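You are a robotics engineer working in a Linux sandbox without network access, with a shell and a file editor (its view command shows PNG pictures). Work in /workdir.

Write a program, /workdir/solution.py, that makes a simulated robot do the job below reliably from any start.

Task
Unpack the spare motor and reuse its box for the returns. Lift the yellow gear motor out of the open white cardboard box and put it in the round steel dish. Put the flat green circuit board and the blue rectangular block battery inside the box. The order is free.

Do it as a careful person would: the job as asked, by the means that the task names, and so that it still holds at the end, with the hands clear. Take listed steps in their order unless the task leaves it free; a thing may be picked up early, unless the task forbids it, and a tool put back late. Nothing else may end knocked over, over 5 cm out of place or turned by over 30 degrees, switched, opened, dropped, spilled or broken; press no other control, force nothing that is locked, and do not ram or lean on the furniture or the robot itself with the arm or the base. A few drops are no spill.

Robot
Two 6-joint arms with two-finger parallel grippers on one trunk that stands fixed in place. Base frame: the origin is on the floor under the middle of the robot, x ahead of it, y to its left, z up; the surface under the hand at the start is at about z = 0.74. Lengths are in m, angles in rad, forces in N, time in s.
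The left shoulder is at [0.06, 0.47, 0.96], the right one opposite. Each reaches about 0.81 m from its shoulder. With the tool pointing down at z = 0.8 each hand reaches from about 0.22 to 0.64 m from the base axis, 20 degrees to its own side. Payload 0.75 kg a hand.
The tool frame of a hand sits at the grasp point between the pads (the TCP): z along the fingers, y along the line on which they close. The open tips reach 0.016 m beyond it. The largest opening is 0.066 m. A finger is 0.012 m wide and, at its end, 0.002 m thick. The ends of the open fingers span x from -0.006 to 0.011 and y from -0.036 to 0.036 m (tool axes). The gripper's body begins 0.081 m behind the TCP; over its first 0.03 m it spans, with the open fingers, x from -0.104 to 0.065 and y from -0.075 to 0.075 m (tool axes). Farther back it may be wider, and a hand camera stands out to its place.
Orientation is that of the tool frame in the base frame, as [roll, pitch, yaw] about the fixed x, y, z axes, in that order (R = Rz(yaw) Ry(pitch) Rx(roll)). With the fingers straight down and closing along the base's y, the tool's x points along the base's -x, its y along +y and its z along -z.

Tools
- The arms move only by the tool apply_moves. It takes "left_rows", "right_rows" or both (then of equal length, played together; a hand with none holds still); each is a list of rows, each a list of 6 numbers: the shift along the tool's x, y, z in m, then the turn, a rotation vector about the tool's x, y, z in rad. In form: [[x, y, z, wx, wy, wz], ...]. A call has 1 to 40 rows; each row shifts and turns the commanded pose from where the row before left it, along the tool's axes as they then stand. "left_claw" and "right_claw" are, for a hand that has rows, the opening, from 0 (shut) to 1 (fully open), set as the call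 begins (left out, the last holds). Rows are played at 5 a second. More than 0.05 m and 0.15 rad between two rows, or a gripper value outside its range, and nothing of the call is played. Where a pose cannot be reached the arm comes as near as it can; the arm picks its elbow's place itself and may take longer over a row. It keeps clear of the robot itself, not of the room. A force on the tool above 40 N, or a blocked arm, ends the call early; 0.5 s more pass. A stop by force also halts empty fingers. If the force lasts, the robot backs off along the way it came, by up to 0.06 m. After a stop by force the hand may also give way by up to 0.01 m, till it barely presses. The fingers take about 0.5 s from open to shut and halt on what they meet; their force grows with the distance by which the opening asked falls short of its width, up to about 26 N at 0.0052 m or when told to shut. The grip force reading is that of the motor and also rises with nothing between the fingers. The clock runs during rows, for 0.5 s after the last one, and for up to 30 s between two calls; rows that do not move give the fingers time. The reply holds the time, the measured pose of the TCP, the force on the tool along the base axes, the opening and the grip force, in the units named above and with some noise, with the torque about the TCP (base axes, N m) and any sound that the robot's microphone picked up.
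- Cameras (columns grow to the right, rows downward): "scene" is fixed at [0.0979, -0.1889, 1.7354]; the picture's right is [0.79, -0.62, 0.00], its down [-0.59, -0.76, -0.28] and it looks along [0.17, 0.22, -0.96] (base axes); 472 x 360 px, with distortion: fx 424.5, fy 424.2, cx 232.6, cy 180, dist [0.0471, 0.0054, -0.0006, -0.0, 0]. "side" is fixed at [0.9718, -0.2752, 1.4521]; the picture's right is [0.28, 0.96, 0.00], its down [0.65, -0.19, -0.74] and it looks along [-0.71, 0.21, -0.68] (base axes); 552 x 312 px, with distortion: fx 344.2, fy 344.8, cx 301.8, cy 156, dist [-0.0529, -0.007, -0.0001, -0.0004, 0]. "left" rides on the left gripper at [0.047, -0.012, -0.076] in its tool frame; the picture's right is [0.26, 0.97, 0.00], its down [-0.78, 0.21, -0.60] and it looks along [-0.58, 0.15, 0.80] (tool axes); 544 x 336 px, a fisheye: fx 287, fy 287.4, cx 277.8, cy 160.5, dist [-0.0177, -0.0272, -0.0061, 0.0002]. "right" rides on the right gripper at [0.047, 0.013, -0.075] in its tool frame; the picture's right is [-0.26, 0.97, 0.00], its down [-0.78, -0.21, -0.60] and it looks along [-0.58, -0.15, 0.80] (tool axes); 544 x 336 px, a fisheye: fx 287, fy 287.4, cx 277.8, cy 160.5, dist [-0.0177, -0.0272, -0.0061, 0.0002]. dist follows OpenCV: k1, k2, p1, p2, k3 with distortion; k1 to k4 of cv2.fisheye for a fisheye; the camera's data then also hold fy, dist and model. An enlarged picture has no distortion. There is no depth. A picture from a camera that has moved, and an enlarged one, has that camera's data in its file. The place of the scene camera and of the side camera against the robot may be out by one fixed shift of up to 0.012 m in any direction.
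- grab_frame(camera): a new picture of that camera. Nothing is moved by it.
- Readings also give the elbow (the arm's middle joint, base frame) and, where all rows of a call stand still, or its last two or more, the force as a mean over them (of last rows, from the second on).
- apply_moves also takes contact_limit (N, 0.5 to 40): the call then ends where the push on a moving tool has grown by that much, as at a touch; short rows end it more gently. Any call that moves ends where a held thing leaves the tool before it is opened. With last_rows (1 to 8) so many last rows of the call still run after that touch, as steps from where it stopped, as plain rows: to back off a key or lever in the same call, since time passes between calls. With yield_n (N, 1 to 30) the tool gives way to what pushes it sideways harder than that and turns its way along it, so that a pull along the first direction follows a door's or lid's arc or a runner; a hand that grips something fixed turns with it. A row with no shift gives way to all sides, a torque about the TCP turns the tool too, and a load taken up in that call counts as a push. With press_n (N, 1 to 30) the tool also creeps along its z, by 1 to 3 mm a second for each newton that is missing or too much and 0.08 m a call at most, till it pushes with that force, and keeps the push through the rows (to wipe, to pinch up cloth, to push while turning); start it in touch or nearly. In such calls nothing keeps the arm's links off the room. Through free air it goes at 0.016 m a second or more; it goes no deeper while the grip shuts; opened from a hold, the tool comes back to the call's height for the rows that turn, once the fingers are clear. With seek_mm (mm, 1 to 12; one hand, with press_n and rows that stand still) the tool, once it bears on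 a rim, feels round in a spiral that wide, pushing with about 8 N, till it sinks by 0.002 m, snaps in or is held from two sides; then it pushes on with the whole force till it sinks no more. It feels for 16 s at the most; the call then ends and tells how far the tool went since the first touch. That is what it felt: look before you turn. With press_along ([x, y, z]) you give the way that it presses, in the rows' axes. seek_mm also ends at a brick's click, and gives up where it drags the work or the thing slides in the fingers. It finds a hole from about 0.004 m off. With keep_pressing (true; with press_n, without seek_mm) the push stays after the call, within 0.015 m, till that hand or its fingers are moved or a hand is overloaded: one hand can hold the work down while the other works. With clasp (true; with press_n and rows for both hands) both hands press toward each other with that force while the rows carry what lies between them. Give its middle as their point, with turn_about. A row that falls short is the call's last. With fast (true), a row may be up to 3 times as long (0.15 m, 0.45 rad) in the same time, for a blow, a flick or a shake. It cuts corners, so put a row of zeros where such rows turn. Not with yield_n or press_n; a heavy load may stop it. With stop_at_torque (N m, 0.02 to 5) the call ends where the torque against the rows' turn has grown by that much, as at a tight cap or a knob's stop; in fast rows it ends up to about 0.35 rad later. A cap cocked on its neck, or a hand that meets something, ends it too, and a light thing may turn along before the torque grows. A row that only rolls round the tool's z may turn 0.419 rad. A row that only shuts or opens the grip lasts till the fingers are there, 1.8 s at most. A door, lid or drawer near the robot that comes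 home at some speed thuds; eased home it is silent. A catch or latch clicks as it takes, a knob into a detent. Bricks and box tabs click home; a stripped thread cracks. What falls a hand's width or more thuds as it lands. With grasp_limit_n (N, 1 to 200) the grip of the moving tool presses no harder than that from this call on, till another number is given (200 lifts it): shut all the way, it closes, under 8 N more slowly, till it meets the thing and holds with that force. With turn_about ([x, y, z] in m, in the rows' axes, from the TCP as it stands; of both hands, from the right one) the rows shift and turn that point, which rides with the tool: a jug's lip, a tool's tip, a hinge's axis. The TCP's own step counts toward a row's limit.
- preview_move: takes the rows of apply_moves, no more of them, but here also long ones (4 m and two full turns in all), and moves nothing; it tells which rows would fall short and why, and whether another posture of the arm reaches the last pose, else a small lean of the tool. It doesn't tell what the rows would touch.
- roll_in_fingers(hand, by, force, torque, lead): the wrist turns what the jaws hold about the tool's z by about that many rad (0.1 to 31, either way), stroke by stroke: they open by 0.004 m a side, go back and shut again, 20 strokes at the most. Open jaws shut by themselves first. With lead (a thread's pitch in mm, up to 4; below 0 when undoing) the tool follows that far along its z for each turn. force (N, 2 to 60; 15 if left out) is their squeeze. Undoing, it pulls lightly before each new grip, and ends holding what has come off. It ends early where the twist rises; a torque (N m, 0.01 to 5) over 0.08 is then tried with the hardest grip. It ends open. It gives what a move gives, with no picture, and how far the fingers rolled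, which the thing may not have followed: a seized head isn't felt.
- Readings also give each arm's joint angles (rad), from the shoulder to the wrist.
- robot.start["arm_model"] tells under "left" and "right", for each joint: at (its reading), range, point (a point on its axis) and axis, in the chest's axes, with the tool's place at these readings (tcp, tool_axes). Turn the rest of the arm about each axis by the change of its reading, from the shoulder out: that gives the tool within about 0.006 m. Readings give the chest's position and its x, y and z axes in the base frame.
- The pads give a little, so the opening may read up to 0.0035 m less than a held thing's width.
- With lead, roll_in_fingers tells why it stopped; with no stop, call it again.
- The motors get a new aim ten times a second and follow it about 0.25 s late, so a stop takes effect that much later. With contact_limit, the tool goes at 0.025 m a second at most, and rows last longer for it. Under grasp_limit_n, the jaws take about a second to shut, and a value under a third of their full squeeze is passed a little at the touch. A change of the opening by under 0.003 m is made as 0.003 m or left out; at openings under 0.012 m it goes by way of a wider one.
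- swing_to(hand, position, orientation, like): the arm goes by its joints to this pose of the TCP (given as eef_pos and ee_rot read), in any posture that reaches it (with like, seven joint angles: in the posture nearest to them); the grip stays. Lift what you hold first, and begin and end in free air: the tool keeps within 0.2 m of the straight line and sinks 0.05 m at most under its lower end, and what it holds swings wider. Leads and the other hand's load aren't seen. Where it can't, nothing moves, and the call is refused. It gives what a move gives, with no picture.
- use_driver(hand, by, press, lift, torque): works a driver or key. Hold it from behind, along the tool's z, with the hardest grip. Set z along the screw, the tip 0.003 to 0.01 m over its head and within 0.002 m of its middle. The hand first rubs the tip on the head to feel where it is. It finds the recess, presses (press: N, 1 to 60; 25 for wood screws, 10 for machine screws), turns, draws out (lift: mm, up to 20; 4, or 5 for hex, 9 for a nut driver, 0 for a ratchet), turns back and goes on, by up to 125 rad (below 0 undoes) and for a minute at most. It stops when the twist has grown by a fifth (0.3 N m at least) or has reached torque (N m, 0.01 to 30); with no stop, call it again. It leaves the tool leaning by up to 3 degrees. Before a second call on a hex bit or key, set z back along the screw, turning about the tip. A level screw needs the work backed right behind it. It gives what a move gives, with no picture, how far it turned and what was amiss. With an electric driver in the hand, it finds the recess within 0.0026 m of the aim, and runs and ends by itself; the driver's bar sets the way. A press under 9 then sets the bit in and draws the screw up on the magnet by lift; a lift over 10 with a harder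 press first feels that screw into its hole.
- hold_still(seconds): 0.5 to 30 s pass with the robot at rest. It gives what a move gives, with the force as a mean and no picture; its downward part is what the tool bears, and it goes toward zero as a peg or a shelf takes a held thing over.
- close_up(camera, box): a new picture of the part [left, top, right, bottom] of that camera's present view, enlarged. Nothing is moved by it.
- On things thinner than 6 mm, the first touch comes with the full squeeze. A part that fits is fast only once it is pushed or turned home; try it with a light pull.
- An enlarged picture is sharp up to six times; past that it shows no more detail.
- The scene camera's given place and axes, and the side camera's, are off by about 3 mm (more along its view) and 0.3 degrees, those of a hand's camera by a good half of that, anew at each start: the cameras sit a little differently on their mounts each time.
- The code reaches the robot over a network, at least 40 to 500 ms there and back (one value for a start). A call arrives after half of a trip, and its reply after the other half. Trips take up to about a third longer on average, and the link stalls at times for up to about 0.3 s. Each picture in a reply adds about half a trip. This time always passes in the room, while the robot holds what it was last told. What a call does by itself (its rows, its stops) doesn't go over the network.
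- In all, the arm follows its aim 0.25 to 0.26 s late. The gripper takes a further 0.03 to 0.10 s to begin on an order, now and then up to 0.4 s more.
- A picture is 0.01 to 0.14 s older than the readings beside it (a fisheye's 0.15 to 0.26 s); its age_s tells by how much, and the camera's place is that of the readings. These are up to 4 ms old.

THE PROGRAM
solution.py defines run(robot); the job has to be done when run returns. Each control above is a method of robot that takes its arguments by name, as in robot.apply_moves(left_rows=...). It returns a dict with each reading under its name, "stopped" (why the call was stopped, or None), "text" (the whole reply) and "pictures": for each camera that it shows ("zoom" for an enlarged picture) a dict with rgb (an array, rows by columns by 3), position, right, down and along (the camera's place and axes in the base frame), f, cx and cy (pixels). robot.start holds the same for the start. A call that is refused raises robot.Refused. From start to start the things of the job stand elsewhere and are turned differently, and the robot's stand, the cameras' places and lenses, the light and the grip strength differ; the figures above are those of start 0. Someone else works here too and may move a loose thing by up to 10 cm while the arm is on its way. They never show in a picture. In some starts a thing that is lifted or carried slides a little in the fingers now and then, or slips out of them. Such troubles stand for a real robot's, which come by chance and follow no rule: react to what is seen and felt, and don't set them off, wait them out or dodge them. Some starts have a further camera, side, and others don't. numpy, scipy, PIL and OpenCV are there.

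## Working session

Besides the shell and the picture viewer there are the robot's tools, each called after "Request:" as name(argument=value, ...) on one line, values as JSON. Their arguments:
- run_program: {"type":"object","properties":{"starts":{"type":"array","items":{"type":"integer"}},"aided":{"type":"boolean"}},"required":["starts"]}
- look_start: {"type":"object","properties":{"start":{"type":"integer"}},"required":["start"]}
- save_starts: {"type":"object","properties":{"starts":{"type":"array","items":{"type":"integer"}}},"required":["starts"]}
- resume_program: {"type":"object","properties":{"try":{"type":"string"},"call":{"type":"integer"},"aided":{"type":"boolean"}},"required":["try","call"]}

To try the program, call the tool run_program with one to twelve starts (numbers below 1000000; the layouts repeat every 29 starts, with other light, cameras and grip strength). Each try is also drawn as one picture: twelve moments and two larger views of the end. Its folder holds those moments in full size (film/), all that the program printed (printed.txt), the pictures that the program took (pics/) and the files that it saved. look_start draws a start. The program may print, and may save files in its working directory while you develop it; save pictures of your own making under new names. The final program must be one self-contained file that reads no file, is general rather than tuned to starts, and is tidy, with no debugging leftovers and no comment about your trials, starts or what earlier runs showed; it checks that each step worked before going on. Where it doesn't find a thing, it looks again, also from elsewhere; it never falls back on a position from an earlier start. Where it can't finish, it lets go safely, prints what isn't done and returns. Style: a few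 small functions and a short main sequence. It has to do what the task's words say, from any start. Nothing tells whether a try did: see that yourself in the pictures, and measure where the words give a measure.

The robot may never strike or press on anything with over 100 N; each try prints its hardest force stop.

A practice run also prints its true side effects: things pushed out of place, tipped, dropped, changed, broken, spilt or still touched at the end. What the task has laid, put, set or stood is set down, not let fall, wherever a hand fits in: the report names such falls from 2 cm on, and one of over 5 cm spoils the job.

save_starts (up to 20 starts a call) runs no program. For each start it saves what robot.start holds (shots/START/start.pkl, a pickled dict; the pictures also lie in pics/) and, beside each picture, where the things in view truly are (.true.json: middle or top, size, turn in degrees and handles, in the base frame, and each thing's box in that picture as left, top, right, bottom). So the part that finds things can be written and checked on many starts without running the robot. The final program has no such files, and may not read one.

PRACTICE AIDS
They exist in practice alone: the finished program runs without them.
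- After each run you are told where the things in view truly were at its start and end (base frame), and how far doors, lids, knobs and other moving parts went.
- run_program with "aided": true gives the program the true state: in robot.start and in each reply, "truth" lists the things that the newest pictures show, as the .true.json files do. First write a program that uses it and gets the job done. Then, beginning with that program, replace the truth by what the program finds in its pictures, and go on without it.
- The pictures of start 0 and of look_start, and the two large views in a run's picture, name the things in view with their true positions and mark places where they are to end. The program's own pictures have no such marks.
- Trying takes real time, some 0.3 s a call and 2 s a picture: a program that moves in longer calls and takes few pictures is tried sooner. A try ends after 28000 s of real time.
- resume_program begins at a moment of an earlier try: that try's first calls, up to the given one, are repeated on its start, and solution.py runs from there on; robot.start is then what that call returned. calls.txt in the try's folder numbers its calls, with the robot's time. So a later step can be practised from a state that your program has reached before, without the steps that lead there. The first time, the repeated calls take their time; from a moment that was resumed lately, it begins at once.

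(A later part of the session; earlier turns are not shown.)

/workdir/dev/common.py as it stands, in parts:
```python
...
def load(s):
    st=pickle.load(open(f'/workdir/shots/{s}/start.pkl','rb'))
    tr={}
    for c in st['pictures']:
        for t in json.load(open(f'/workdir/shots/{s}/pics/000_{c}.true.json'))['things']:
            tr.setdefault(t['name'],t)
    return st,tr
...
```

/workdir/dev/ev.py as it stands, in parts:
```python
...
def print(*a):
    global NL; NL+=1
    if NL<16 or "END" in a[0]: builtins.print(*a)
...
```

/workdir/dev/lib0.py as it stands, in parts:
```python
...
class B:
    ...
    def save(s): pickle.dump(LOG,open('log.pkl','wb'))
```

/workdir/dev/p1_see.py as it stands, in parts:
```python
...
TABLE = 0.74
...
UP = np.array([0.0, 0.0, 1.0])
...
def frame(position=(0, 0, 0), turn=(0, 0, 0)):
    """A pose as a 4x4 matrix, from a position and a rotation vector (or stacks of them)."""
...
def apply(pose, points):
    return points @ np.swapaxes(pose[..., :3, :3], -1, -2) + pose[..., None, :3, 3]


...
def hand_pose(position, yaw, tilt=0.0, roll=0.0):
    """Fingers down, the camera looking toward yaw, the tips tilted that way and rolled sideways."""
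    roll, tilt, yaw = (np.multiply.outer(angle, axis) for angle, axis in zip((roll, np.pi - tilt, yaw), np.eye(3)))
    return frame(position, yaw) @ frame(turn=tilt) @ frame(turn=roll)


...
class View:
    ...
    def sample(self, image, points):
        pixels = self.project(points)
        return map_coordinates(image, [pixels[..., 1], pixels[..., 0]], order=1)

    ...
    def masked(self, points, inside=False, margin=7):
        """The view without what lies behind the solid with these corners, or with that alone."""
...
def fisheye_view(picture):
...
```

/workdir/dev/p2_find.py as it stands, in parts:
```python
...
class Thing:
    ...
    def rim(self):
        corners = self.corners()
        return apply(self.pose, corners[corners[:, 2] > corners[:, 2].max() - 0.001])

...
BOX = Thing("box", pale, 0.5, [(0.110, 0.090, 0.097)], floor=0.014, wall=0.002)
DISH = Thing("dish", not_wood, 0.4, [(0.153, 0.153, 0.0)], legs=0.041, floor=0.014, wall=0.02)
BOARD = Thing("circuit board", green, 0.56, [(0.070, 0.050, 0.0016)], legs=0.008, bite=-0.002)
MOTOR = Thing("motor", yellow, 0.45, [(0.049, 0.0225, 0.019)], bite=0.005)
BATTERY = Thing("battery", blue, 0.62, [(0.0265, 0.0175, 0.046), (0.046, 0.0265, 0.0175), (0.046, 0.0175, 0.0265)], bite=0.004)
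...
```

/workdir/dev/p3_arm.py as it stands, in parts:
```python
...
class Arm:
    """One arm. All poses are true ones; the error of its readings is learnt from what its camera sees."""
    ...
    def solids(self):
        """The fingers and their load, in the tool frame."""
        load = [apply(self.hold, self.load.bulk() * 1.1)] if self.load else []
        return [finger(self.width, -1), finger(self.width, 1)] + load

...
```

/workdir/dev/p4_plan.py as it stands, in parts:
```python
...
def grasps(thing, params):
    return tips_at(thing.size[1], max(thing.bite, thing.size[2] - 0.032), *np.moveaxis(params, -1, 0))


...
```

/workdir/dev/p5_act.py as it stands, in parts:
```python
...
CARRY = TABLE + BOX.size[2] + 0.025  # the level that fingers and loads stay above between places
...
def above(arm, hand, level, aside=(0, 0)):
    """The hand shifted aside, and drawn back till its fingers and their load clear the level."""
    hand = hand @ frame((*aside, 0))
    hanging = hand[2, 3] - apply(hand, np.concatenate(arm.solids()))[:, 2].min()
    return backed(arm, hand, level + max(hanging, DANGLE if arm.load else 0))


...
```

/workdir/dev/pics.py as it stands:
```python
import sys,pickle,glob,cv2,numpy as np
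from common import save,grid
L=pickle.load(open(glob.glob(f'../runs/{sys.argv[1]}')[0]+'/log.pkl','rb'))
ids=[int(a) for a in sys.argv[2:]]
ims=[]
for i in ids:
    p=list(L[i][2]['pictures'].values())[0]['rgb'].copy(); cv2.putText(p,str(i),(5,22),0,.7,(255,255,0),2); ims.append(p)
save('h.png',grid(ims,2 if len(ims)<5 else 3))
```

Request:
run_program(starts=[8,16,1,3,5,6,7,9,10,11], aided=true)

```text
start 8: the program ran to its end; ended at 257 s after 180 calls; force stops 0; side effects: none; picture: runs/020_start8/film.png
truly, at the start (base frame, m): gear motor middle [0.317, -0.064, 0.766], turned -161.0 degrees; parts dish top [0.287, 0.143, 0.754], turned 69.0 degrees; blinker kit board middle [0.621, -0.062, 0.746], turned 163.0 degrees; spares box middle [0.32, -0.065, 0.788], turned -161.0 degrees; block battery middle [0.411, -0.326, 0.764], turned -106.0 degrees; steel parts dish middle [0.287, 0.143, 0.761], turned 69.0 degrees; motor axle middle [0.299, -0.049, 0.763], turned to -0.0 degrees (shut 0.0, open 360.0); soldering iron middle [0.506, 0.136, 0.78], turned -90.0 degrees; foam pad middle [0.32, -0.065, 0.748], turned -161.0 degrees; iron stand middle [0.505, 0.122, 0.763], turned -90.0 degrees; tin of brass wool middle [0.59, 0.115, 0.755], turned -90.0 degrees; green rechargeable cell middle [0.496, -0.1, 0.748], turned -90.0 degrees; orange rechargeable cell middle [0.511, -0.1, 0.748], turned -90.0 degrees; black test lead plug middle [0.56, -0.38, 0.779], turned -90.0 degrees; blue rechargeable cell middle [0.526, -0.1, 0.748], turned -90.0 degrees; red test lead plug middle [0.56, -0.41, 0.779], turned -90.0 degrees
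truly, at the end (base frame, m): gear motor middle [0.279, 0.152, 0.766], turned -136.0 degrees; parts dish top [0.287, 0.143, 0.754], turned 69.0 degrees; blinker kit board middle [0.314, -0.063, 0.755], turned -70.0 degrees; spares box middle [0.319, -0.062, 0.788], turned -161.0 degrees; block battery middle [0.316, -0.063, 0.786], turned -71.0 degrees; spares box lid middle [0.33, -0.5, 0.744], turned -90.0 degrees; microfibre cloth middle [0.339, 0.658, 0.761], its own corners [[0.384, 0.761, 0.743], [0.42, 0.645, 0.743], [0.289, 0.528, 0.743], [0.339, 0.717, 0.804]], 28% lying open; nail brush middle [0.5, 0.52, 0.757], turned -80.0 degrees; supply lead plug middle [0.513, 0.369, 0.768], turned -90.0 degrees; red test lead middle [0.49, -0.394, 0.746]; LED lamp board middle [0.505, 0.35, 0.749], turned -90.0 degrees; red test lead plug middle [0.56, -0.41, 0.779], turned -90.0 degrees; motor axle middle [0.256, 0.158, 0.763], turned to -0.0 degrees (shut 0.0, open 360.0); black test lead plug middle [0.56, -0.38, 0.779], turned -90.0 degrees
truly, parts that move: motor axle turns from 0 (shut) to 360 (open) degrees: -0 at the start, -0 to -0 on the way, -0 at the end; meter dial turns from 0 (shut) to 270 (open) degrees: 0 at the start, 0 to 0 on the way, 0 at the end; fan power key slides from 0 (shut) to 2 (open) mm: -0 at the start, -0 to -0 on the way, -0 at the end
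Looking again: the circuit board lies otherwise than it did.

start 16: the program ran to its end; ended at 293 s after 173 calls; force stops 0; side effects: none; picture: runs/020_start16/film.png
truly, at the start (base frame, m): gear motor middle [0.381, -0.04, 0.766], turned -66.0 degrees; parts dish top [0.358, 0.242, 0.754], turned 5.0 degrees; blinker kit board middle [0.613, 0.059, 0.746], turned 90.0 degrees; spares box middle [0.382, -0.037, 0.788], turned -66.0 degrees; block battery middle [0.243, -0.25, 0.764], turned 125.0 degrees; steel parts dish middle [0.358, 0.242, 0.761], turned 5.0 degrees; soldering iron middle [0.506, 0.236, 0.78], turned -90.0 degrees; foam pad middle [0.382, -0.037, 0.748], turned -66.0 degrees; iron stand middle [0.505, 0.222, 0.763], turned -90.0 degrees; red probe middle [0.478, -0.115, 0.745], turned -90.0 degrees; black probe middle [0.52, -0.115, 0.745], turned -90.0 degrees; green rechargeable cell middle [0.496, 0.0, 0.748], turned -90.0 degrees; red test lead middle [0.49, -0.294, 0.746]; orange rechargeable cell middle [0.511, 0.0, 0.748], turned -90.0 degrees; blue rechargeable cell middle [0.526, 0.0, 0.748], turned -90.0 degrees; spares box lid middle [0.33, -0.4, 0.744], turned -90.0 degrees
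truly, at the end (base frame, m): gear motor middle [0.37, 0.239, 0.766], turned 30.0 degrees; parts dish top [0.358, 0.242, 0.754], turned 5.0 degrees; blinker kit board middle [0.386, -0.041, 0.753], turned -153.0 degrees; spares box middle [0.375, -0.031, 0.788], turned -67.0 degrees; block battery middle [0.375, -0.027, 0.78], turned 23.0 degrees; spares box lid middle [0.33, -0.4, 0.744], turned -90.0 degrees; supply lead plug middle [0.513, 0.469, 0.768], turned -90.0 degrees; steel parts dish middle [0.358, 0.242, 0.761], turned 5.0 degrees; LED lamp board middle [0.505, 0.45, 0.749], turned -90.0 degrees; nail brush middle [0.5, 0.62, 0.757], turned -80.0 degrees; microfibre cloth middle [0.339, 0.758, 0.761], its own corners [[0.384, 0.861, 0.743], [0.42, 0.745, 0.743], [0.289, 0.628, 0.743], [0.339, 0.817, 0.804]], 28% lying open; red test lead middle [0.49, -0.294, 0.746]; red test lead plug middle [0.56, -0.31, 0.779], turned -90.0 degrees
truly, parts that move: switch plunger slides from 0 (shut) to 2 (open) mm: -0 at the start, -0 to -0 on the way, -0 at the end; meter dial turns from 0 (shut) to 270 (open) degrees: 0 at the start, 0 to 0 on the way, 0 at the end; motor axle turns from 0 (shut) to 360 (open) degrees: -0 at the start, -0 to -0 on the way, -0 at the end; heat dial turns from 0 (shut) to 270 (open) degrees: 0 at the start, 0 to 0 on the way, 0 at the end; station power key slides from 0 (shut) to 2 (open) mm: -0 at the start, -0 to -0 on the way, -0 at the end; fan power key slides from 0 (shut) to 2 (open) mm: -0 at the start, -0 to -0 on the way, -0 at the end

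start 1: the program ran to its end; ended at 238 s after 177 calls; force stops 0; side effects: none; picture: runs/020_start1/film.png
truly, at the start (base frame, m): gear motor middle [0.373, 0.009, 0.766], turned 19.0 degrees; parts dish top [0.342, 0.34, 0.754], turned -94.0 degrees; blinker kit board middle [0.618, 0.055, 0.746], turned 28.0 degrees; spares box middle [0.37, 0.01, 0.788], turned 19.0 degrees; block battery middle [0.387, -0.262, 0.764], turned -138.0 degrees; soldering iron middle [0.506, 0.236, 0.78], turned -90.0 degrees; steel parts dish middle [0.342, 0.34, 0.761], turned -94.0 degrees; iron stand middle [0.505, 0.222, 0.763], turned -90.0 degrees; foam pad middle [0.37, 0.01, 0.748], turned 19.0 degrees; tin of brass wool middle [0.59, 0.215, 0.755], turned -90.0 degrees; iron cord middle [0.583, 0.325, 0.751]; reel of solder middle [0.607, 0.15, 0.755], turned 150.0 degrees; green rechargeable cell middle [0.496, 0.0, 0.748], turned -90.0 degrees; orange rechargeable cell middle [0.511, 0.0, 0.748], turned -90.0 degrees; blue rechargeable cell middle [0.526, 0.0, 0.748], turned -90.0 degrees; cell tray middle [0.52, 0.0, 0.744], turned -90.0 degrees
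truly, at the end (base frame, m): gear motor middle [0.354, 0.345, 0.766], turned 57.0 degrees; parts dish top [0.342, 0.34, 0.754], turned -94.0 degrees; blinker kit board middle [0.371, 0.01, 0.756], turned -71.0 degrees; spares box middle [0.37, 0.011, 0.788], turned 19.0 degrees; block battery middle [0.384, 0.007, 0.784], turned -71.0 degrees; spares box lid middle [0.33, -0.4, 0.744], turned -90.0 degrees; steel parts dish middle [0.342, 0.34, 0.761], turned -94.0 degrees; supply lead plug middle [0.513, 0.469, 0.768], turned -90.0 degrees; LED lamp board middle [0.505, 0.45, 0.749], turned -90.0 degrees; nail brush middle [0.5, 0.62, 0.757], turned -80.0 degrees; microfibre cloth middle [0.339, 0.758, 0.761], its own corners [[0.384, 0.861, 0.743], [0.42, 0.745, 0.743], [0.289, 0.628, 0.743], [0.339, 0.817, 0.804]], 28% lying open; red test lead middle [0.49, -0.294, 0.746]; soldering iron middle [0.506, 0.236, 0.78], turned -90.0 degrees
truly, parts that move: switch plunger slides from 0 (shut) to 2 (open) mm: -0 at the start, -0 to -0 on the way, -0 at the end; meter dial turns from 0 (shut) to 270 (open) degrees: 0 at the start, 0 to 0 on the way, 0 at the end; motor axle turns from 0 (shut) to 360 (open) degrees: -0 at the start, -0 to -0 on the way, -0 at the end; voltage dial turns from 0 (shut) to 270 (open) degrees: 0 at the start, 0 to 0 on the way, 0 at the end; supply power key slides from 0 (shut) to 2 (open) mm: -0 at the start, -0 to -0 on the way, -0 at the end; fan power key slides from 0 (shut) to 2 (open) mm: -0 at the start, -0 to -0 on the way, -0 at the end; heat dial turns from 0 (shut) to 270 (open) degrees: 0 at the start, 0 to 0 on the way, 0 at the end

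start 3: the program ran to its end; ended at 253 s after 170 calls; force stops 0; side effects: none; picture: runs/020_start3/film.png
truly, at the start (base frame, m): gear motor middle [0.323, -0.001, 0.766], turned -1.0 degrees; parts dish top [0.303, 0.241, 0.754], turned -83.0 degrees; blinker kit board middle [0.611, -0.053, 0.746], turned 73.0 degrees; spares box middle [0.32, 0.001, 0.788], turned -1.0 degrees; block battery middle [0.344, -0.254, 0.764], turned -87.0 degrees; foam pad middle [0.32, 0.001, 0.748], turned -1.0 degrees; green rechargeable cell middle [0.496, -0.1, 0.748], turned -90.0 degrees; orange rechargeable cell middle [0.511, -0.1, 0.748], turned -90.0 degrees; red probe middle [0.478, -0.215, 0.745], turned -90.0 degrees; blue rechargeable cell middle [0.526, -0.1, 0.748], turned -90.0 degrees; cell tray middle [0.52, -0.1, 0.744], turned -90.0 degrees; purple rechargeable cell middle [0.541, -0.1, 0.748], turned -90.0 degrees; black probe middle [0.52, -0.215, 0.745], turned -90.0 degrees; steel parts dish middle [0.303, 0.241, 0.761], turned -83.0 degrees; soldering iron middle [0.506, 0.136, 0.78], turned -90.0 degrees; chip carrier foam middle [0.625, -0.145, 0.744], turned -90.0 degrees
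truly, at the end (base frame, m): gear motor middle [0.31, 0.242, 0.766], turned 57.0 degrees; parts dish top [0.303, 0.241, 0.754], turned -83.0 degrees; blinker kit board middle [0.324, 0.0, 0.756], turned 87.0 degrees; spares box middle [0.321, -0.001, 0.788], turned -2.0 degrees; block battery middle [0.31, 0.026, 0.78], turned -91.0 degrees; spares box lid middle [0.33, -0.5, 0.744], turned -90.0 degrees; microfibre cloth middle [0.339, 0.658, 0.761], its own corners [[0.384, 0.761, 0.743], [0.42, 0.645, 0.743], [0.289, 0.528, 0.743], [0.339, 0.717, 0.804]], 28% lying open; steel parts dish middle [0.303, 0.241, 0.761], turned -83.0 degrees; nail brush middle [0.5, 0.52, 0.757], turned -80.0 degrees; red test lead middle [0.49, -0.394, 0.746]; supply lead plug middle [0.513, 0.369, 0.768], turned -90.0 degrees; red test lead plug middle [0.56, -0.41, 0.779], turned -90.0 degrees; LED lamp board middle [0.505, 0.35, 0.749], turned -90.0 degrees; black test lead plug middle [0.56, -0.38, 0.779], turned -90.0 degrees
truly, parts that move: voltage dial turns from 0 (shut) to 270 (open) degrees: 0 at the start, 0 to 0 on the way, 0 at the end; motor axle turns from 0 (shut) to 360 (open) degrees: -0 at the start, -0 to -0 on the way, -0 at the end; fan power key slides from 0 (shut) to 2 (open) mm: -0 at the start, -0 to -0 on the way, -0 at the end

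start 5: the program ran to its end; ended at 255 s after 155 calls; force stops 0; side effects: none; picture: runs/020_start5/film.png
truly, at the start (base frame, m): gear motor middle [0.301, -0.03, 0.766], turned -89.0 degrees; parts dish top [0.283, 0.261, 0.754], turned -173.0 degrees; blinker kit board middle [0.587, 0.05, 0.746], turned 107.0 degrees; spares box middle [0.303, -0.027, 0.788], turned -89.0 degrees; block battery middle [0.366, -0.296, 0.764], turned 38.0 degrees; black test lead plug middle [0.51, -0.28, 0.779], turned -90.0 degrees; red probe middle [0.428, -0.115, 0.745], turned -90.0 degrees; red test lead plug middle [0.51, -0.31, 0.779], turned -90.0 degrees; red test lead middle [0.44, -0.294, 0.746]; motor axle middle [0.281, -0.042, 0.763], turned to -0.0 degrees (shut 0.0, open 360.0); soldering iron middle [0.456, 0.236, 0.78], turned -90.0 degrees; foam pad middle [0.303, -0.027, 0.748], turned -89.0 degrees; black probe middle [0.47, -0.115, 0.745], turned -90.0 degrees; steel parts dish middle [0.283, 0.261, 0.761], turned -173.0 degrees; black test lead middle [0.502, -0.228, 0.746]; green rechargeable cell middle [0.446, 0.0, 0.748], turned -90.0 degrees
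truly, at the end (base frame, m): gear motor middle [0.275, 0.265, 0.766], turned -132.0 degrees; parts dish top [0.283, 0.261, 0.754], turned -173.0 degrees; blinker kit board middle [0.307, -0.033, 0.756], turned -179.0 degrees; spares box middle [0.303, -0.031, 0.788], turned -87.0 degrees; block battery middle [0.305, -0.025, 0.786], turned 3.0 degrees; spares box lid middle [0.28, -0.4, 0.744], turned -90.0 degrees; motor axle middle [0.252, 0.269, 0.763], turned to -0.0 degrees (shut 0.0, open 360.0); supply lead plug middle [0.463, 0.469, 0.768], turned -90.0 degrees; steel parts dish middle [0.283, 0.261, 0.761], turned -173.0 degrees; LED lamp board middle [0.455, 0.45, 0.749], turned -90.0 degrees; switch plunger middle [0.507, -0.57, 0.779], slid to -0.0 (shut 0.0, open 0.002); push switch middle [0.507, -0.558, 0.774], turned -1.0 degrees; push switch middle [0.507, -0.578, 0.779], turned -180.0 degrees; switch plunger middle [0.521, -0.561, 0.783], slid to -0.0 (shut 0.0, open 0.002); nail brush middle [0.45, 0.62, 0.757], turned -80.0 degrees; switch plunger middle [0.514, -0.561, 0.774], slid to -0.0 (shut 0.0, open 0.002)
truly, parts that move: motor axle turns from 0 (shut) to 360 (open) degrees: -0 at the start, -0 to -0 on the way, -0 at the end; meter dial turns from 0 (shut) to 270 (open) degrees: 0 at the start, 0 to 0 on the way, 0 at the end; switch plunger slides from 0 (shut) to 2 (open) mm: -0 at the start, -0 to -0 on the way, -0 at the end; voltage dial turns from 0 (shut) to 270 (open) degrees: 0 at the start, 0 to 0 on the way, 0 at the end; heat dial turns from 0 (shut) to 270 (open) degrees: 0 at the start, 0 to 0 on the way, 0 at the end; fan power key slides from 0 (shut) to 2 (open) mm: -0 at the start, -0 to -0 on the way, -0 at the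 end; station power key slides from 0 (shut) to 2 (open) mm: -0 at the start, -0 to -0 on the way, -0 at the end

start 6: the program ran to its end; ended at 251 s after 146 calls; force stops 0; side effects: none; picture: runs/020_start6/film.png
truly, at the start (base frame, m): gear motor middle [0.322, 0.033, 0.766], turned 44.0 degrees; parts dish top [0.311, 0.296, 0.754], turned -173.0 degrees; blinker kit board middle [0.612, 0.154, 0.746], turned 154.0 degrees; spares box middle [0.319, 0.033, 0.788], turned 44.0 degrees; block battery middle [0.357, -0.151, 0.764], turned 153.0 degrees; soldering iron middle [0.506, 0.336, 0.78], turned -90.0 degrees; foam pad middle [0.319, 0.033, 0.748], turned 44.0 degrees; iron stand middle [0.505, 0.322, 0.763], turned -90.0 degrees; red probe middle [0.478, -0.015, 0.745], turned -90.0 degrees; steel parts dish middle [0.311, 0.296, 0.761], turned -173.0 degrees; red test lead middle [0.49, -0.194, 0.746]; tin of brass wool middle [0.59, 0.315, 0.755], turned -90.0 degrees; black test lead plug middle [0.56, -0.18, 0.779], turned -90.0 degrees; black probe middle [0.52, -0.015, 0.745], turned -90.0 degrees; spares box lid middle [0.33, -0.3, 0.744], turned -90.0 degrees; red test lead plug middle [0.56, -0.21, 0.779], turned -90.0 degrees
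truly, at the end (base frame, m): gear motor middle [0.323, 0.295, 0.766], turned 52.0 degrees; parts dish top [0.311, 0.296, 0.754], turned -173.0 degrees; blinker kit board middle [0.319, 0.025, 0.755], turned 132.0 degrees; spares box middle [0.319, 0.033, 0.788], turned 44.0 degrees; block battery middle [0.316, 0.031, 0.786], turned -46.0 degrees; steel parts dish middle [0.311, 0.296, 0.761], turned -173.0 degrees; spares box lid middle [0.33, -0.3, 0.744], turned -90.0 degrees; soldering iron middle [0.506, 0.336, 0.78], turned -90.0 degrees; supply lead plug middle [0.513, 0.569, 0.768], turned -90.0 degrees; LED lamp board middle [0.505, 0.55, 0.749], turned -90.0 degrees; iron stand middle [0.505, 0.322, 0.763], turned -90.0 degrees; push switch bin middle [0.57, -0.477, 0.765], turned -90.0 degrees
truly, parts that move: meter dial turns from 0 (shut) to 270 (open) degrees: 0 at the start, 0 to 0 on the way, 0 at the end; motor axle turns from 0 (shut) to 360 (open) degrees: -0 at the start, -0 to -0 on the way, -0 at the end; switch plunger slides from 0 (shut) to 2 (open) mm: -0 at the start, -0 to -0 on the way, -0 at the end; fan power key slides from 0 (shut) to 2 (open) mm: -0 at the start, -0 to -0 on the way, -0 at the end

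start 7: the program ran to its end; ended at 241 s after 178 calls; force stops 0; side effects: none; picture: runs/020_start7/film.png
truly, at the start (base frame, m): gear motor middle [0.309, -0.092, 0.766], turned -154.0 degrees; parts dish top [0.263, 0.114, 0.754], turned 178.0 degrees; blinker kit board middle [0.599, -0.091, 0.746], turned -10.0 degrees; spares box middle [0.312, -0.093, 0.788], turned -154.0 degrees; block battery middle [0.249, -0.245, 0.764], turned 64.0 degrees; soldering iron middle [0.456, 0.086, 0.78], turned -90.0 degrees; steel parts dish middle [0.263, 0.114, 0.761], turned 178.0 degrees; iron stand middle [0.455, 0.072, 0.763], turned -90.0 degrees; foam pad middle [0.312, -0.093, 0.748], turned -154.0 degrees; tin of brass wool middle [0.54, 0.065, 0.755], turned -90.0 degrees; iron cord middle [0.533, 0.175, 0.751]; reel of solder middle [0.557, 0.0, 0.755], turned 150.0 degrees; supply lead plug middle [0.463, 0.319, 0.768], turned -90.0 degrees; LED lamp board middle [0.455, 0.3, 0.749], turned -90.0 degrees; heat dial middle [0.627, 0.068, 0.775], turned to 0.0 degrees (shut 0.0, open 270.0); green rechargeable cell middle [0.446, -0.15, 0.748], turned -90.0 degrees
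truly, at the end (base frame, m): gear motor middle [0.265, 0.114, 0.766], turned 82.0 degrees; parts dish top [0.263, 0.114, 0.754], turned 178.0 degrees; blinker kit board middle [0.307, -0.093, 0.753], turned 116.0 degrees; spares box middle [0.309, -0.096, 0.788], turned -154.0 degrees; block battery middle [0.297, -0.101, 0.781], turned 115.0 degrees; spares box lid middle [0.28, -0.55, 0.744], turned -90.0 degrees; microfibre cloth middle [0.289, 0.608, 0.761], its own corners [[0.334, 0.711, 0.743], [0.37, 0.595, 0.743], [0.239, 0.478, 0.743], [0.289, 0.667, 0.804]], 28% lying open; nail brush middle [0.45, 0.47, 0.757], turned -80.0 degrees; red test lead middle [0.44, -0.444, 0.746]; red test lead plug middle [0.51, -0.46, 0.779], turned -90.0 degrees; supply lead plug middle [0.463, 0.319, 0.768], turned -90.0 degrees; black test lead plug middle [0.51, -0.43, 0.779], turned -90.0 degrees; LED lamp board middle [0.455, 0.3, 0.749], turned -90.0 degrees; cross screwdriver middle [0.525, 0.45, 0.755], turned -86.0 degrees; black test lead middle [0.502, -0.378, 0.746]; red probe middle [0.428, -0.265, 0.745], turned -90.0 degrees
truly, parts that move: heat dial turns from 0 (shut) to 270 (open) degrees: 0 at the start, 0 to 0 on the way, 0 at the end; supply power key slides from 0 (shut) to 2 (open) mm: -0 at the start, -0 to -0 on the way, -0 at the end; voltage dial turns from 0 (shut) to 270 (open) degrees: 0 at the start, 0 to 0 on the way, 0 at the end; station power key slides from 0 (shut) to 2 (open) mm: -0 at the start, -0 to -0 on the way, -0 at the end; motor axle turns from 0 (shut) to 360 (open) degrees: -0 at the start, -0 to -0 on the way, -0 at the end; fan power key slides from 0 (shut) to 2 (open) mm: -0 at the start, -0 to -0 on the way, -0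 at the end
Looking again: the dish doesn't show where it was.
Looking again: the circuit board doesn't show where it was.

start 9: the program ran to its end; ended at 277 s after 163 calls; force stops 0; side effects: none; picture: runs/020_start9/film.png
truly, at the start (base frame, m): gear motor middle [0.392, -0.043, 0.766], turned -114.0 degrees; parts dish top [0.531, 0.137, 0.754], turned -117.0 degrees; blinker kit board middle [0.629, -0.295, 0.746], turned -52.0 degrees; spares box middle [0.395, -0.042, 0.788], turned -114.0 degrees; block battery middle [0.244, -0.124, 0.764], turned 118.0 degrees; foam pad middle [0.395, -0.042, 0.748], turned -114.0 degrees; steel parts dish middle [0.531, 0.137, 0.761], turned -117.0 degrees; green rechargeable cell middle [0.492, -0.209, 0.748], turned -135.0 degrees; red probe middle [0.398, -0.278, 0.745], turned -135.0 degrees; soldering iron middle [0.666, -0.049, 0.78], turned -135.0 degrees; orange rechargeable cell middle [0.503, -0.22, 0.748], turned -135.0 degrees; black probe middle [0.428, -0.308, 0.745], turned -135.0 degrees; iron stand middle [0.655, -0.059, 0.763], turned -135.0 degrees; black test lead plug middle [0.34, -0.453, 0.779], turned -135.0 degrees; cell tray middle [0.509, -0.226, 0.744], turned -135.0 degrees; blue rechargeable cell middle [0.513, -0.23, 0.748], turned -135.0 degrees
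truly, at the end (base frame, m): gear motor middle [0.517, 0.144, 0.766], turned -126.0 degrees; parts dish top [0.531, 0.137, 0.754], turned -117.0 degrees; blinker kit board middle [0.387, -0.04, 0.753], turned 157.0 degrees; spares box middle [0.387, -0.039, 0.788], turned -113.0 degrees; block battery middle [0.399, -0.011, 0.761], turned -23.0 degrees; red test lead plug middle [0.318, -0.474, 0.779], turned -135.0 degrees; black test lead plug middle [0.34, -0.453, 0.779], turned -135.0 degrees; meter dial middle [0.364, -0.498, 0.778], turned to 0.0 degrees (shut 0.0, open 270.0); red test lead middle [0.28, -0.413, 0.746]; multimeter middle [0.371, -0.506, 0.758], turned -135.0 degrees; new carbon filter middle [0.271, -0.599, 0.745], turned -135.0 degrees; black test lead middle [0.37, -0.41, 0.746]; push switch middle [0.141, -0.647, 0.774], turned -46.0 degrees; push switch middle [0.15, -0.661, 0.775], turned -123.0 degrees; push switch middle [0.127, -0.661, 0.779], turned 135.0 degrees; push switch middle [0.138, -0.66, 0.774], turned -54.0 degrees
truly, parts that move: meter dial turns from 0 (shut) to 270 (open) degrees: 0 at the start, 0 to 0 on the way, 0 at the end; front case latch turns from 0 (shut) to 178 (open) degrees: 178 at the start, 178 to 178 on the way, 178 at the end; kitchen scale tare button slides from 0 (shut) to 2 (open) mm: -0 at the start, -0 to -0 on the way, -0 at the end; motor axle turns from 0 (shut) to 360 (open) degrees: -0 at the start, -0 to -0 on the way, -0 at the end; fan rotor turns from 0 (shut) to 360 (open) degrees: 0 at the start, 0 to 0 on the way, 0 at the end; fan power key slides from 0 (shut) to 2 (open) mm: -0 at the start, -0 to -0 on the way, -0 at the end
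Looking again: the box doesn't show where it was.

start 10: the program ran to its end; ended at 233 s after 151 calls; force stops 0; side effects: none; picture: runs/020_start10/film.png
truly, at the start (base frame, m): gear motor middle [0.401, 0.008, 0.766], turned -163.0 degrees; parts dish top [0.36, 0.177, 0.754], turned -82.0 degrees; blinker kit board middle [0.532, -0.031, 0.746], turned -128.0 degrees; spares box middle [0.404, 0.007, 0.788], turned -163.0 degrees; block battery middle [0.421, -0.216, 0.764], turned 137.0 degrees; steel parts dish middle [0.36, 0.177, 0.761], turned -82.0 degrees; foam pad middle [0.404, 0.007, 0.748], turned -163.0 degrees; soldering iron middle [0.606, 0.136, 0.78], turned -90.0 degrees; iron stand middle [0.605, 0.122, 0.763], turned -90.0 degrees; green rechargeable cell middle [0.596, -0.1, 0.748], turned -90.0 degrees; red probe middle [0.578, -0.215, 0.745], turned -90.0 degrees; orange rechargeable cell middle [0.611, -0.1, 0.748], turned -90.0 degrees; blue rechargeable cell middle [0.626, -0.1, 0.748], turned -90.0 degrees; cell tray middle [0.62, -0.1, 0.744], turned -90.0 degrees; purple rechargeable cell middle [0.641, -0.1, 0.748], turned -90.0 degrees; black probe middle [0.62, -0.215, 0.745], turned -90.0 degrees
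truly, at the end (base frame, m): gear motor middle [0.356, 0.189, 0.766], turned -142.0 degrees; parts dish top [0.36, 0.177, 0.754], turned -82.0 degrees; blinker kit board middle [0.402, 0.01, 0.756], turned -70.0 degrees; spares box middle [0.406, 0.01, 0.788], turned -162.0 degrees; block battery middle [0.413, 0.019, 0.784], turned -75.0 degrees; spares box lid middle [0.43, -0.5, 0.744], turned -90.0 degrees; microfibre cloth middle [0.439, 0.658, 0.761], its own corners [[0.484, 0.761, 0.743], [0.52, 0.645, 0.743], [0.389, 0.528, 0.743], [0.439, 0.717, 0.804]], 28% lying open; motor axle middle [0.334, 0.197, 0.763], turned to -0.0 degrees (shut 0.0, open 360.0)
truly, parts that move: motor axle turns from 0 (shut) to 360 (open) degrees: -0 at the start, -0 to -0 on the way, -0 at the end

start 11: the program ran to its end; ended at 261 s after 166 calls; force stops 0; side effects: none; picture: runs/020_start11/film.png
truly, at the start (base frame, m): gear motor middle [0.373, -0.022, 0.766], turned 33.0 degrees; parts dish top [0.282, 0.245, 0.754], turned -71.0 degrees; blinker kit board middle [0.57, 0.015, 0.746], turned -90.0 degrees; spares box middle [0.37, -0.022, 0.788], turned 33.0 degrees; block battery middle [0.367, -0.196, 0.764], turned 0.0 degrees; steel parts dish middle [0.282, 0.245, 0.761], turned -71.0 degrees; soldering iron middle [0.506, 0.186, 0.78], turned -90.0 degrees; foam pad middle [0.37, -0.022, 0.748], turned 33.0 degrees; iron stand middle [0.505, 0.172, 0.763], turned -90.0 degrees; green rechargeable cell middle [0.496, -0.05, 0.748], turned -90.0 degrees; orange rechargeable cell middle [0.511, -0.05, 0.748], turned -90.0 degrees; tin of brass wool middle [0.59, 0.165, 0.755], turned -90.0 degrees; blue rechargeable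 cell middle [0.526, -0.05, 0.748], turned -90.0 degrees; cell tray middle [0.52, -0.05, 0.744], turned -90.0 degrees; red probe middle [0.478, -0.165, 0.745], turned -90.0 degrees; purple rechargeable cell middle [0.541, -0.05, 0.748], turned -90.0 degrees
truly, at the end (base frame, m): gear motor middle [0.29, 0.245, 0.766], turned 42.0 degrees; parts dish top [0.282, 0.245, 0.754], turned -71.0 degrees; blinker kit board middle [0.372, -0.024, 0.753], turned -60.0 degrees; spares box middle [0.37, -0.022, 0.788], turned 33.0 degrees; block battery middle [0.36, -0.029, 0.781], turned 124.0 degrees; spares box lid middle [0.33, -0.45, 0.744], turned -90.0 degrees; steel parts dish middle [0.282, 0.245, 0.761], turned -71.0 degrees; microfibre cloth middle [0.339, 0.708, 0.761], its own corners [[0.384, 0.811, 0.743], [0.42, 0.695, 0.743], [0.289, 0.578, 0.743], [0.339, 0.767, 0.804]], 28% lying open; supply lead plug middle [0.513, 0.419, 0.768], turned -90.0 degrees; nail brush middle [0.5, 0.57, 0.757], turned -80.0 degrees; LED lamp board middle [0.505, 0.4, 0.749], turned -90.0 degrees; red test lead middle [0.49, -0.344, 0.746]; red test lead plug middle [0.56, -0.36, 0.779], turned -90.0 degrees
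truly, parts that move: meter dial turns from 0 (shut) to 270 (open) degrees: 0 at the start, 0 to 0 on the way, 0 at the end; motor axle turns from 0 (shut) to 360 (open) degrees: -0 at the start, -0 to -0 on the way, -0 at the end; heat dial turns from 0 (shut) to 270 (open) degrees: 0 at the start, 0 to 0 on the way, 0 at the end; station power key slides from 0 (shut) to 2 (open) mm: -0 at the start, -0 to -0 on the way, -0 at the end; fan power key slides from 0 (shut) to 2 (open) mm: -0 at the start, -0 to -0 on the way, -0 at the end
```

```bash
cd /workdir/dev; cp ../solution.py good_020.py; for s in 7 9; do grep -B6 TROUBLE ../runs/020_start$s/dbg.txt | cut -c1-150; done; grep -h -A1 "   rim" ../runs/020_*/dbg.txt | grep -v '^--' | awk '/rim/{printf "%s %s", substr($2,1,1),$3} /elsewhere/{printf ">%s | ", $2}'; echo; python3 ev.py 020 | grep -v END | grep -v "^  hold.*: end" | cut -c1-200
```

```text
  deliver motor 0.8 ideal 0.0 left lean 16 [-0.0075 -0.0018  0.0361]
      44 right to [0.222 0.018 0.914] miss [-0.6 -0.3 10.2  0.3 -0.9  0.2] [0.1, -5.3, -1.7] 0.0272 0.481
   look 45 right True [-0.5 -0.7  0.5  0.1  0.1  0.1]
   rim dish 0.28 [-2.2 -1.6  0.7]
      elsewhere 0.24
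      err dish [3.2 6.9] -9 true [0.263, 0.114, 0.761] 178.0 0
TROUBLE 45 the dish doesn't show where it was
--
   locate circuit board [((0.87), [0.601, -0.085], None)]
      err circuit board [2.3 5.9] 0 true [0.599, -0.091, 0.746] -10.0 0
  grasp 3.0 [0.0079 0.0003 0.0164]
      80 right to [ 0.548 -0.077  0.796] miss [-0.7 -1.9 -2.6 -0.4  0.3 -0.1] [-13.0, -15.4, 4.9] 0.066 0.549
   look 81 right True [-0.2  0.6 -1.9 -0.   0.1  0. ]
   locate circuit board [((0.47), [0.554, -0.07], None)]
TROUBLE 81 the circuit board doesn't show where it was
  deliver circuit board 0.2 ideal 0.3 right lean 6 [ 0.0003 -0.0087  0.0243]
      88 right to [ 0.362 -0.093  0.914] miss [ 3.   0.2  1.5 -0.8 -1.6  0.1] [14.8, 16.0, -0.1] 0.049 0.515
   look 89 right True [ 0.4  0.8  1.   0.  -0.1  0. ]
   rim box 0.36 [ 0.3  2.1 -0.3]
      elsewhere 0.35
      err box [ 3.8 -2.8] 0 true [0.388, -0.038, 0.788] -114.0 0
TROUBLE 89 the box doesn't show where it was
b 0.74>0.42 | b 0.71>0.42 | d 0.45>0.3 | b 0.48>0.3 | b 0.56>0.33 | b 0.79>0.48 | b 0.72>0.41 | d 0.53>0.32 | b 0.48>0.38 | b 0.52>0.3 | b 0.76>0.47 | b 0.74>0.5 | d 0.44>0.35 | b 0.5>0.33 | b 0.59>0.34 | b 0.65>0.41 | b 0.7>0.39 | d 0.48>0.3 | b 0.48>0.27 | b 0.56>0.42 | b 0.75>0.41 | b 0.7>0.49 | d 0.51>0.4 | b 0.48>0.36 | b 0.52>0.41 | b 0.54>0.36 | b 0.5>0.37 | d 0.5>0.29 | b 0.52>0.28 | b 0.69>0.28 | b 0.76>0.46 | b 0.74>0.49 | d 0.46>0.36 | b 0.54>0.35 | b 0.6>0.34 | b 0.72>0.37 | b 0.68>0.42 | d 0.28>0.24 | d 0.29>0.23 | b 0.52>0.31 | b 0.55>0.29 | b 0.79>0.46 | b 0.73>0.41 | d 0.48>0.34 | b 0.52>0.31 | b 0.63>0.37 | b 0.61>0.37 | b 0.58>0.32 | d 0.52>0.27 | b 0.36>0.35 | b 0.36>0.35 | b 0.7>0.42 | 
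020_start1 178
  hold motor@43 w27.2 f26 rel[-0. -0. 11.]: 63:[-1.  2. 14.] t3 end 65 25s 
  moved motor calls 65 66 by 7mm 0deg to [0.354, 0.345, 0.766] 0 hand 13>12mm
  moved board calls 80 81 by 5mm 0deg to [0.622, 0.052, 0.746] 0 hand 23>21mm
  moved board calls 81 82 by 5mm -36deg to [0.617, 0.053, 0.746] 0 hand 22>25mm
  moved board calls 83 84 by 6mm 0deg to [0.612, 0.058, 0.746] 0 hand 25>27mm
  hold board@102 w49.0 f26 rel[-1. -3. 16.]: 109:[-1. -0. 19.] t30 end 125 27s 
  hold batt@146 w16.6 f26 rel[-3.  4.  5.]: 153:[-6. -2.  5.] t7 end 170 27s 
  moved batt calls 172 173 by 6mm 1deg to [0.384, 0.007, 0.784] 15 hand 26>64mm
020_start10 152
  hold motor@38 w21.4 f33 rel[17. -0. 12.]: 41:[16.  2. 29.] t38 44:[13.  5. 29.] t39 54:[14.  2. 28.] t38 56:[19.  2. 23.] t9 57:[19.  1. 19.] t1 58:[20.  1. 16.] t5 end 59 26s 
  hold board@78 w48.8 f33 rel[ 6. 12. 28.]: 85:[ 6.  8. 29.] t1 86:[ 1.  1. 31.] t19 end 102 30s 
  hold batt@122 w16.4 f33 rel[ 6.  0. 12.]: 127:[ 2.  1. 12.] t0 128:[-2. -3. 12.] t11 136:[-2. -1. 14.] t10 end 144 30s 
  moved batt calls 146 147 by 5mm -1deg to [0.413, 0.019, 0.784] 13 hand 36>73mm
020_start11 167
  hold motor@37 w27.0 f32 rel[ 5.  3. 11.]: 40:[ 5.  6. 17.] t2 43:[ 4.  7. 19.] t2 end 58 28s 
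  moved board calls 73 74 by 6mm 0deg to [0.574, 0.011, 0.746] 0 hand 25>23mm
  moved board calls 74 75 by 4mm 29deg to [0.577, 0.013, 0.746] 0 hand 24>26mm
  moved board calls 76 77 by 6mm -1deg to [0.572, 0.018, 0.746] 0 hand 27>31mm
  hold board@95 w49.0 f32 rel[ 3.  2. 16.]: 102:[ 4.  3. 18.] t28 end 117 28s 
  hold batt@138 w16.3 f33 rel[ 4. -2.  4.]: 144:[ 8. -3.  7.] t3 end 159 29s 
020_start16 174
  hold motor@44 w21.5 f30 rel[-5. -2.  8.]: 50:[-4.  3. 10.] t6 end 65 32s 
  moved board calls 80 81 by 4mm 0deg to [0.616, 0.055, 0.746] 0 hand 22>21mm
  moved board calls 81 82 by 5mm 39deg to [0.613, 0.059, 0.746] 0 hand 22>27mm
  moved board calls 83 84 by 4mm -1deg to [0.609, 0.062, 0.746] 0 hand 26>28mm
  moved box calls 122 123 by 4mm -1deg to [0.374, -0.028, 0.788] 0 hand 15>12mm
  hold board@102 w48.9 f30 rel[ 4.  5. 13.]: 105:[ 6.  4. 17.] t4 109:[ 4.  5. 23.] t32 123:[ 1.  5. 20.] t7 end 125 34s 
  moved board calls 125 126 by 6mm 1deg to [0.386, -0.042, 0.753] 3 hand 24>24mm
  hold batt@145 w16.5 f30 rel[0. 0. 9.]: 151:[-0.  6.  7.] t2 end 166 31s 
020_start3 171
  moved board calls 76 77 by 4mm 0deg to [0.615, -0.048, 0.746] 0 hand 27>27mm
  moved board calls 77 78 by 4mm -35deg to [0.611, -0.046, 0.746] 0 hand 27>23mm
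  hold board@98 w48.8 f33 rel[ 3.  5. 15.]: 104:[ 5.  5. 20.] t3 105:[ 5. -1. 21.] t27 end 121 29s 
  moved board calls 121 122 by 4mm -1deg to [0.325, 0.0, 0.755] 16 hand 23>18mm
  hold batt@142 w16.3 f33 rel[ 0. -0.  2.]: 154:[-0. -2.  6.] t1 end 163 26s 
020_start5 156
  hold motor@45 w21.1 f33 rel[18. -8.  6.]: 51:[ 11. -10.   6.] t2 59:[11. -8.  7.] t0 end 67 32s 
  hold board@84 w49.0 f32 rel[-3.  3. 13.]: 91:[ 6. -5. 15.] t25 end 105 31s 
020_start6 147
  hold motor@38 w21.5 f33 rel[-5.  9.  6.]: 57:[-6.  7.  7.] t0 end 59 31s 
  hold board@76 w48.8 f33 rel[ 4.  4. 14.]: 83:[ 5.  6. 12.] t17 end 99 33s 
  hold batt@119 w16.4 f33 rel[-2. -4.  5.]: 125:[8. 2. 7.] t5 end 139 32s 
020_start7 179
  hold motor@38 w27.2 f20 rel[9. 2. 9.]: 44:[-7. -9.  7.] t16 46:[ 1. -6. 11.] t1 55:[ -7. -10.   7.] t15 end 70 38s 
  moved board calls 78 80 by 82mm -3deg to [0.523, -0.059, 0.746] 0 hand 219>80mm
  hold board@105 w49.2 f21 rel[ -2. -11.  18.]: 112:[ 7.  3. 11.] t19 end 128 29s 
  hold batt@150 w16.6 f21 rel[10. -4.  5.]: 156:[10.  4.  5.] t2 end 171 24s 
020_start8 181
  hold motor@40 w21.3 f34 rel[10. -6. 12.]: 48:[10. -4. 10.] t1 58:[12. -7. 11.] t0 end 61 25s 
  moved board calls 69 71 by 75mm -3deg to [0.556, -0.025, 0.746] 0 hand 214>70mm
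  moved board calls 86 87 by 5mm 1deg to [0.559, -0.021, 0.746] 0 hand 21>21mm
  moved board calls 87 88 by 5mm 29deg to [0.561, -0.026, 0.746] 0 hand 20>16mm
  moved board calls 89 90 by 6mm 1deg to [0.557, -0.032, 0.746] 0 hand 17>19mm
  hold board@108 w48.8 f33 rel[ 6. -2. 11.]: 115:[-1.  2.  9.] t24 end 131 29s 
  hold batt@151 w16.3 f33 rel[1. 2. 4.]: 158:[-1.  3.  2.] t3 end 173 26s 
020_start9 164
  moved box calls 44 45 by 5mm 0deg to [0.388, -0.038, 0.788] 0 hand 52>89mm
  hold motor@41 w21.9 f20 rel[16. -9.  9.]: 47:[16. -5. 10.] t2 end 63 31s 
  hold board@81 w49.0 f20 rel[ 8.  1. 15.]: 88:[ 4. -2. 14.] t4 end 113 49s 
  hold batt@135 w16.6 f20 rel[ 5. -1.  5.]: 141:[-0. -3.  5.] t2 end 156 32s 
  moved batt calls 158 159 by 33mm 0deg to [0.399, -0.011, 0.761] 126 hand 26>62mm
```

```bash
cd /workdir/dev; python3 pics.py 020_start9 89 && cp h.png h1.png; python3 pics.py 020_start7 45 81; python3 - <<'E'
from PIL import Image
a=Image.open('h1.png'); b=Image.open('h.png'); print(a.size,b.size)
c=Image.new('RGB',(max(a.width,b.width),a.height+b.height)); c.paste(a,(0,0)); c.paste(b,(0,a.height)); c.save('h.png')
E
```

```text
(1088, 336) (1088, 336)
```

View /workdir/dev/h.png

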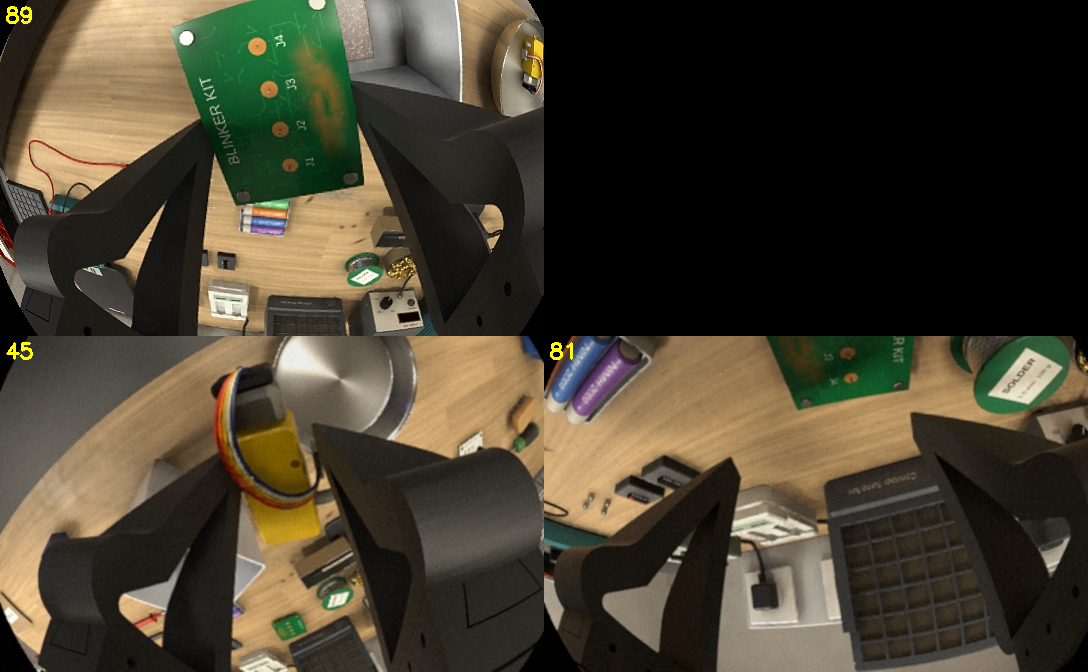

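```bash
cd /workdir/dev; cat > t8.py <<'E'
import pickle
exec(''.join(open(f).read() for f in('p1_see.py','p2_find.py','p3_arm.py','p4_plan.py','p5_act.py')))
class B: pass
L=pickle.load(open('../runs/020_start9/log.pkl','rb')); R=B(); R.start=L[0][2]; arm=Arm(R,'right')
base=fisheye_view(R.start['pictures']['right']); mount=np.linalg.inv(arm.read_pose)@base.pose
AX=(0,.03,.045,.06,.09,.12); AY=(-.11,-.085,-.06,0,.06,.085,.11)
for th,H,tilt,along in((BOARD,BOX,0,0),(BOARD,BOX,.6,-.012),(MOTOR,DISH,0,0),(BATTERY,BOX,0,0)):
    hold=np.linalg.inv(grasps(th,np.array([along,0,0,tilt,0]))); arm.load,arm.hold=th,hold; arm.reading=dict(R.start,right_grip_width=th.size[1])
    v=copy.copy(base); v.pose=mount
    for s in arm.solids(): v=v.masked(s)
    H.pose=frame((.35,-.2,TABLE),UP*np.pi/2)
    if H is BOX:
        a=np.linspace(-1,1,16); pts=np.concatenate([np.c_[a,0*a+s,0*a][:,x] for s in(-1,1) for x in([0,1,2],[1,0,2])])*BOX.size/2+UP*.097; pts=apply(H.pose,pts)
    else: pts=H.rim()
    print(th.name,tilt,'  ay',AY)
    for ax in AX:
        row=[]
        for ay in AY:
            f=[]
            for lean in(-.25,0,.25):
                h=above(arm,hand_pose((.35,-.2,.78),0,lean),CARRY,(ax,ay)); v.pose=h@mount; f.append(v.sample(v.seen,pts).mean())
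            row.append('%.2f/%.2f'%(min(f),np.mean(f)))
        print('  ',ax,*row)
E
python3 t8.py
```

```text
circuit board 0   ay (-0.11, -0.085, -0.06, 0, 0.06, 0.085, 0.11)
   0 0.11/0.13 0.12/0.13 0.11/0.12 0.11/0.16 0.25/0.32 0.31/0.40 0.38/0.44
   0.03 0.11/0.26 0.14/0.25 0.11/0.20 0.08/0.10 0.16/0.19 0.22/0.25 0.27/0.31
   0.045 0.28/0.30 0.25/0.28 0.19/0.22 0.05/0.08 0.10/0.14 0.15/0.21 0.22/0.26
   0.06 0.08/0.19 0.00/0.16 0.00/0.12 0.00/0.02 0.00/0.07 0.00/0.10 0.00/0.14
   0.09 0.00/0.00 0.00/0.06 0.00/0.09 0.00/0.18 0.01/0.15 0.01/0.12 0.00/0.08
   0.12 0.00/0.00 0.06/0.14 0.11/0.19 0.25/0.32 0.25/0.30 0.19/0.25 0.14/0.19
circuit board 0.6   ay (-0.11, -0.085, -0.06, 0, 0.06, 0.085, 0.11)
   0 0.11/0.13 0.20/0.22 0.20/0.23 0.25/0.31 0.42/0.45 0.47/0.51 0.48/0.54
   0.03 0.11/0.26 0.25/0.32 0.25/0.30 0.09/0.30 0.17/0.34 0.25/0.37 0.29/0.39
   0.045 0.28/0.30 0.25/0.34 0.17/0.33 0.03/0.33 0.12/0.32 0.18/0.33 0.23/0.35
   0.06 0.08/0.19 0.07/0.25 0.11/0.26 0.24/0.30 0.21/0.27 0.16/0.25 0.10/0.25
   0.09 0.00/0.00 0.15/0.16 0.21/0.22 0.33/0.36 0.30/0.31 0.25/0.26 0.19/0.22
   0.12 0.00/0.00 0.25/0.26 0.30/0.31 0.44/0.46 0.42/0.44 0.36/0.39 0.31/0.33
motor 0   ay (-0.11, -0.085, -0.06, 0, 0.06, 0.085, 0.11)
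   0 0.36/0.36 0.14/0.17 0.14/0.14 0.28/0.29 0.29/0.29 0.29/0.32 0.36/0.37
   0.03 0.36/0.36 0.14/0.19 0.14/0.17 0.21/0.23 0.29/0.31 0.36/0.36 0.36/0.36
   0.045 0.29/0.33 0.21/0.24 0.21/0.21 0.14/0.17 0.21/0.24 0.21/0.27 0.36/0.36
   0.06 0.45/0.48 0.43/0.43 0.29/0.31 0.14/0.17 0.21/0.21 0.21/0.21 0.29/0.29
   0.09 0.36/0.36 0.36/0.36 0.21/0.26 0.07/0.07 0.14/0.14 0.14/0.14 0.21/0.21
   0.12 0.07/0.17 0.00/0.10 0.00/0.02 0.00/0.05 0.00/0.05 0.00/0.02 0.00/0.00
battery 0   ay (-0.11, -0.085, -0.06, 0, 0.06, 0.085, 0.11)
   0 0.25/0.28 0.33/0.35 0.23/0.27 0.31/0.37 0.42/0.45 0.50/0.54 0.55/0.60
   0.03 0.22/0.38 0.37/0.45 0.29/0.36 0.27/0.38 0.26/0.37 0.34/0.42 0.39/0.46
   0.045 0.40/0.42 0.38/0.44 0.30/0.35 0.16/0.28 0.19/0.28 0.25/0.34 0.31/0.38
   0.06 0.31/0.35 0.19/0.32 0.11/0.23 0.00/0.10 0.00/0.13 0.00/0.17 0.05/0.22
   0.09 0.09/0.16 0.00/0.07 0.00/0.02 0.00/0.02 0.00/0.02 0.00/0.04 0.00/0.00
   0.12 0.00/0.03 0.00/0.00 0.00/0.00 0.00/0.02 0.00/0.01 0.00/0.05 0.00/0.00
```

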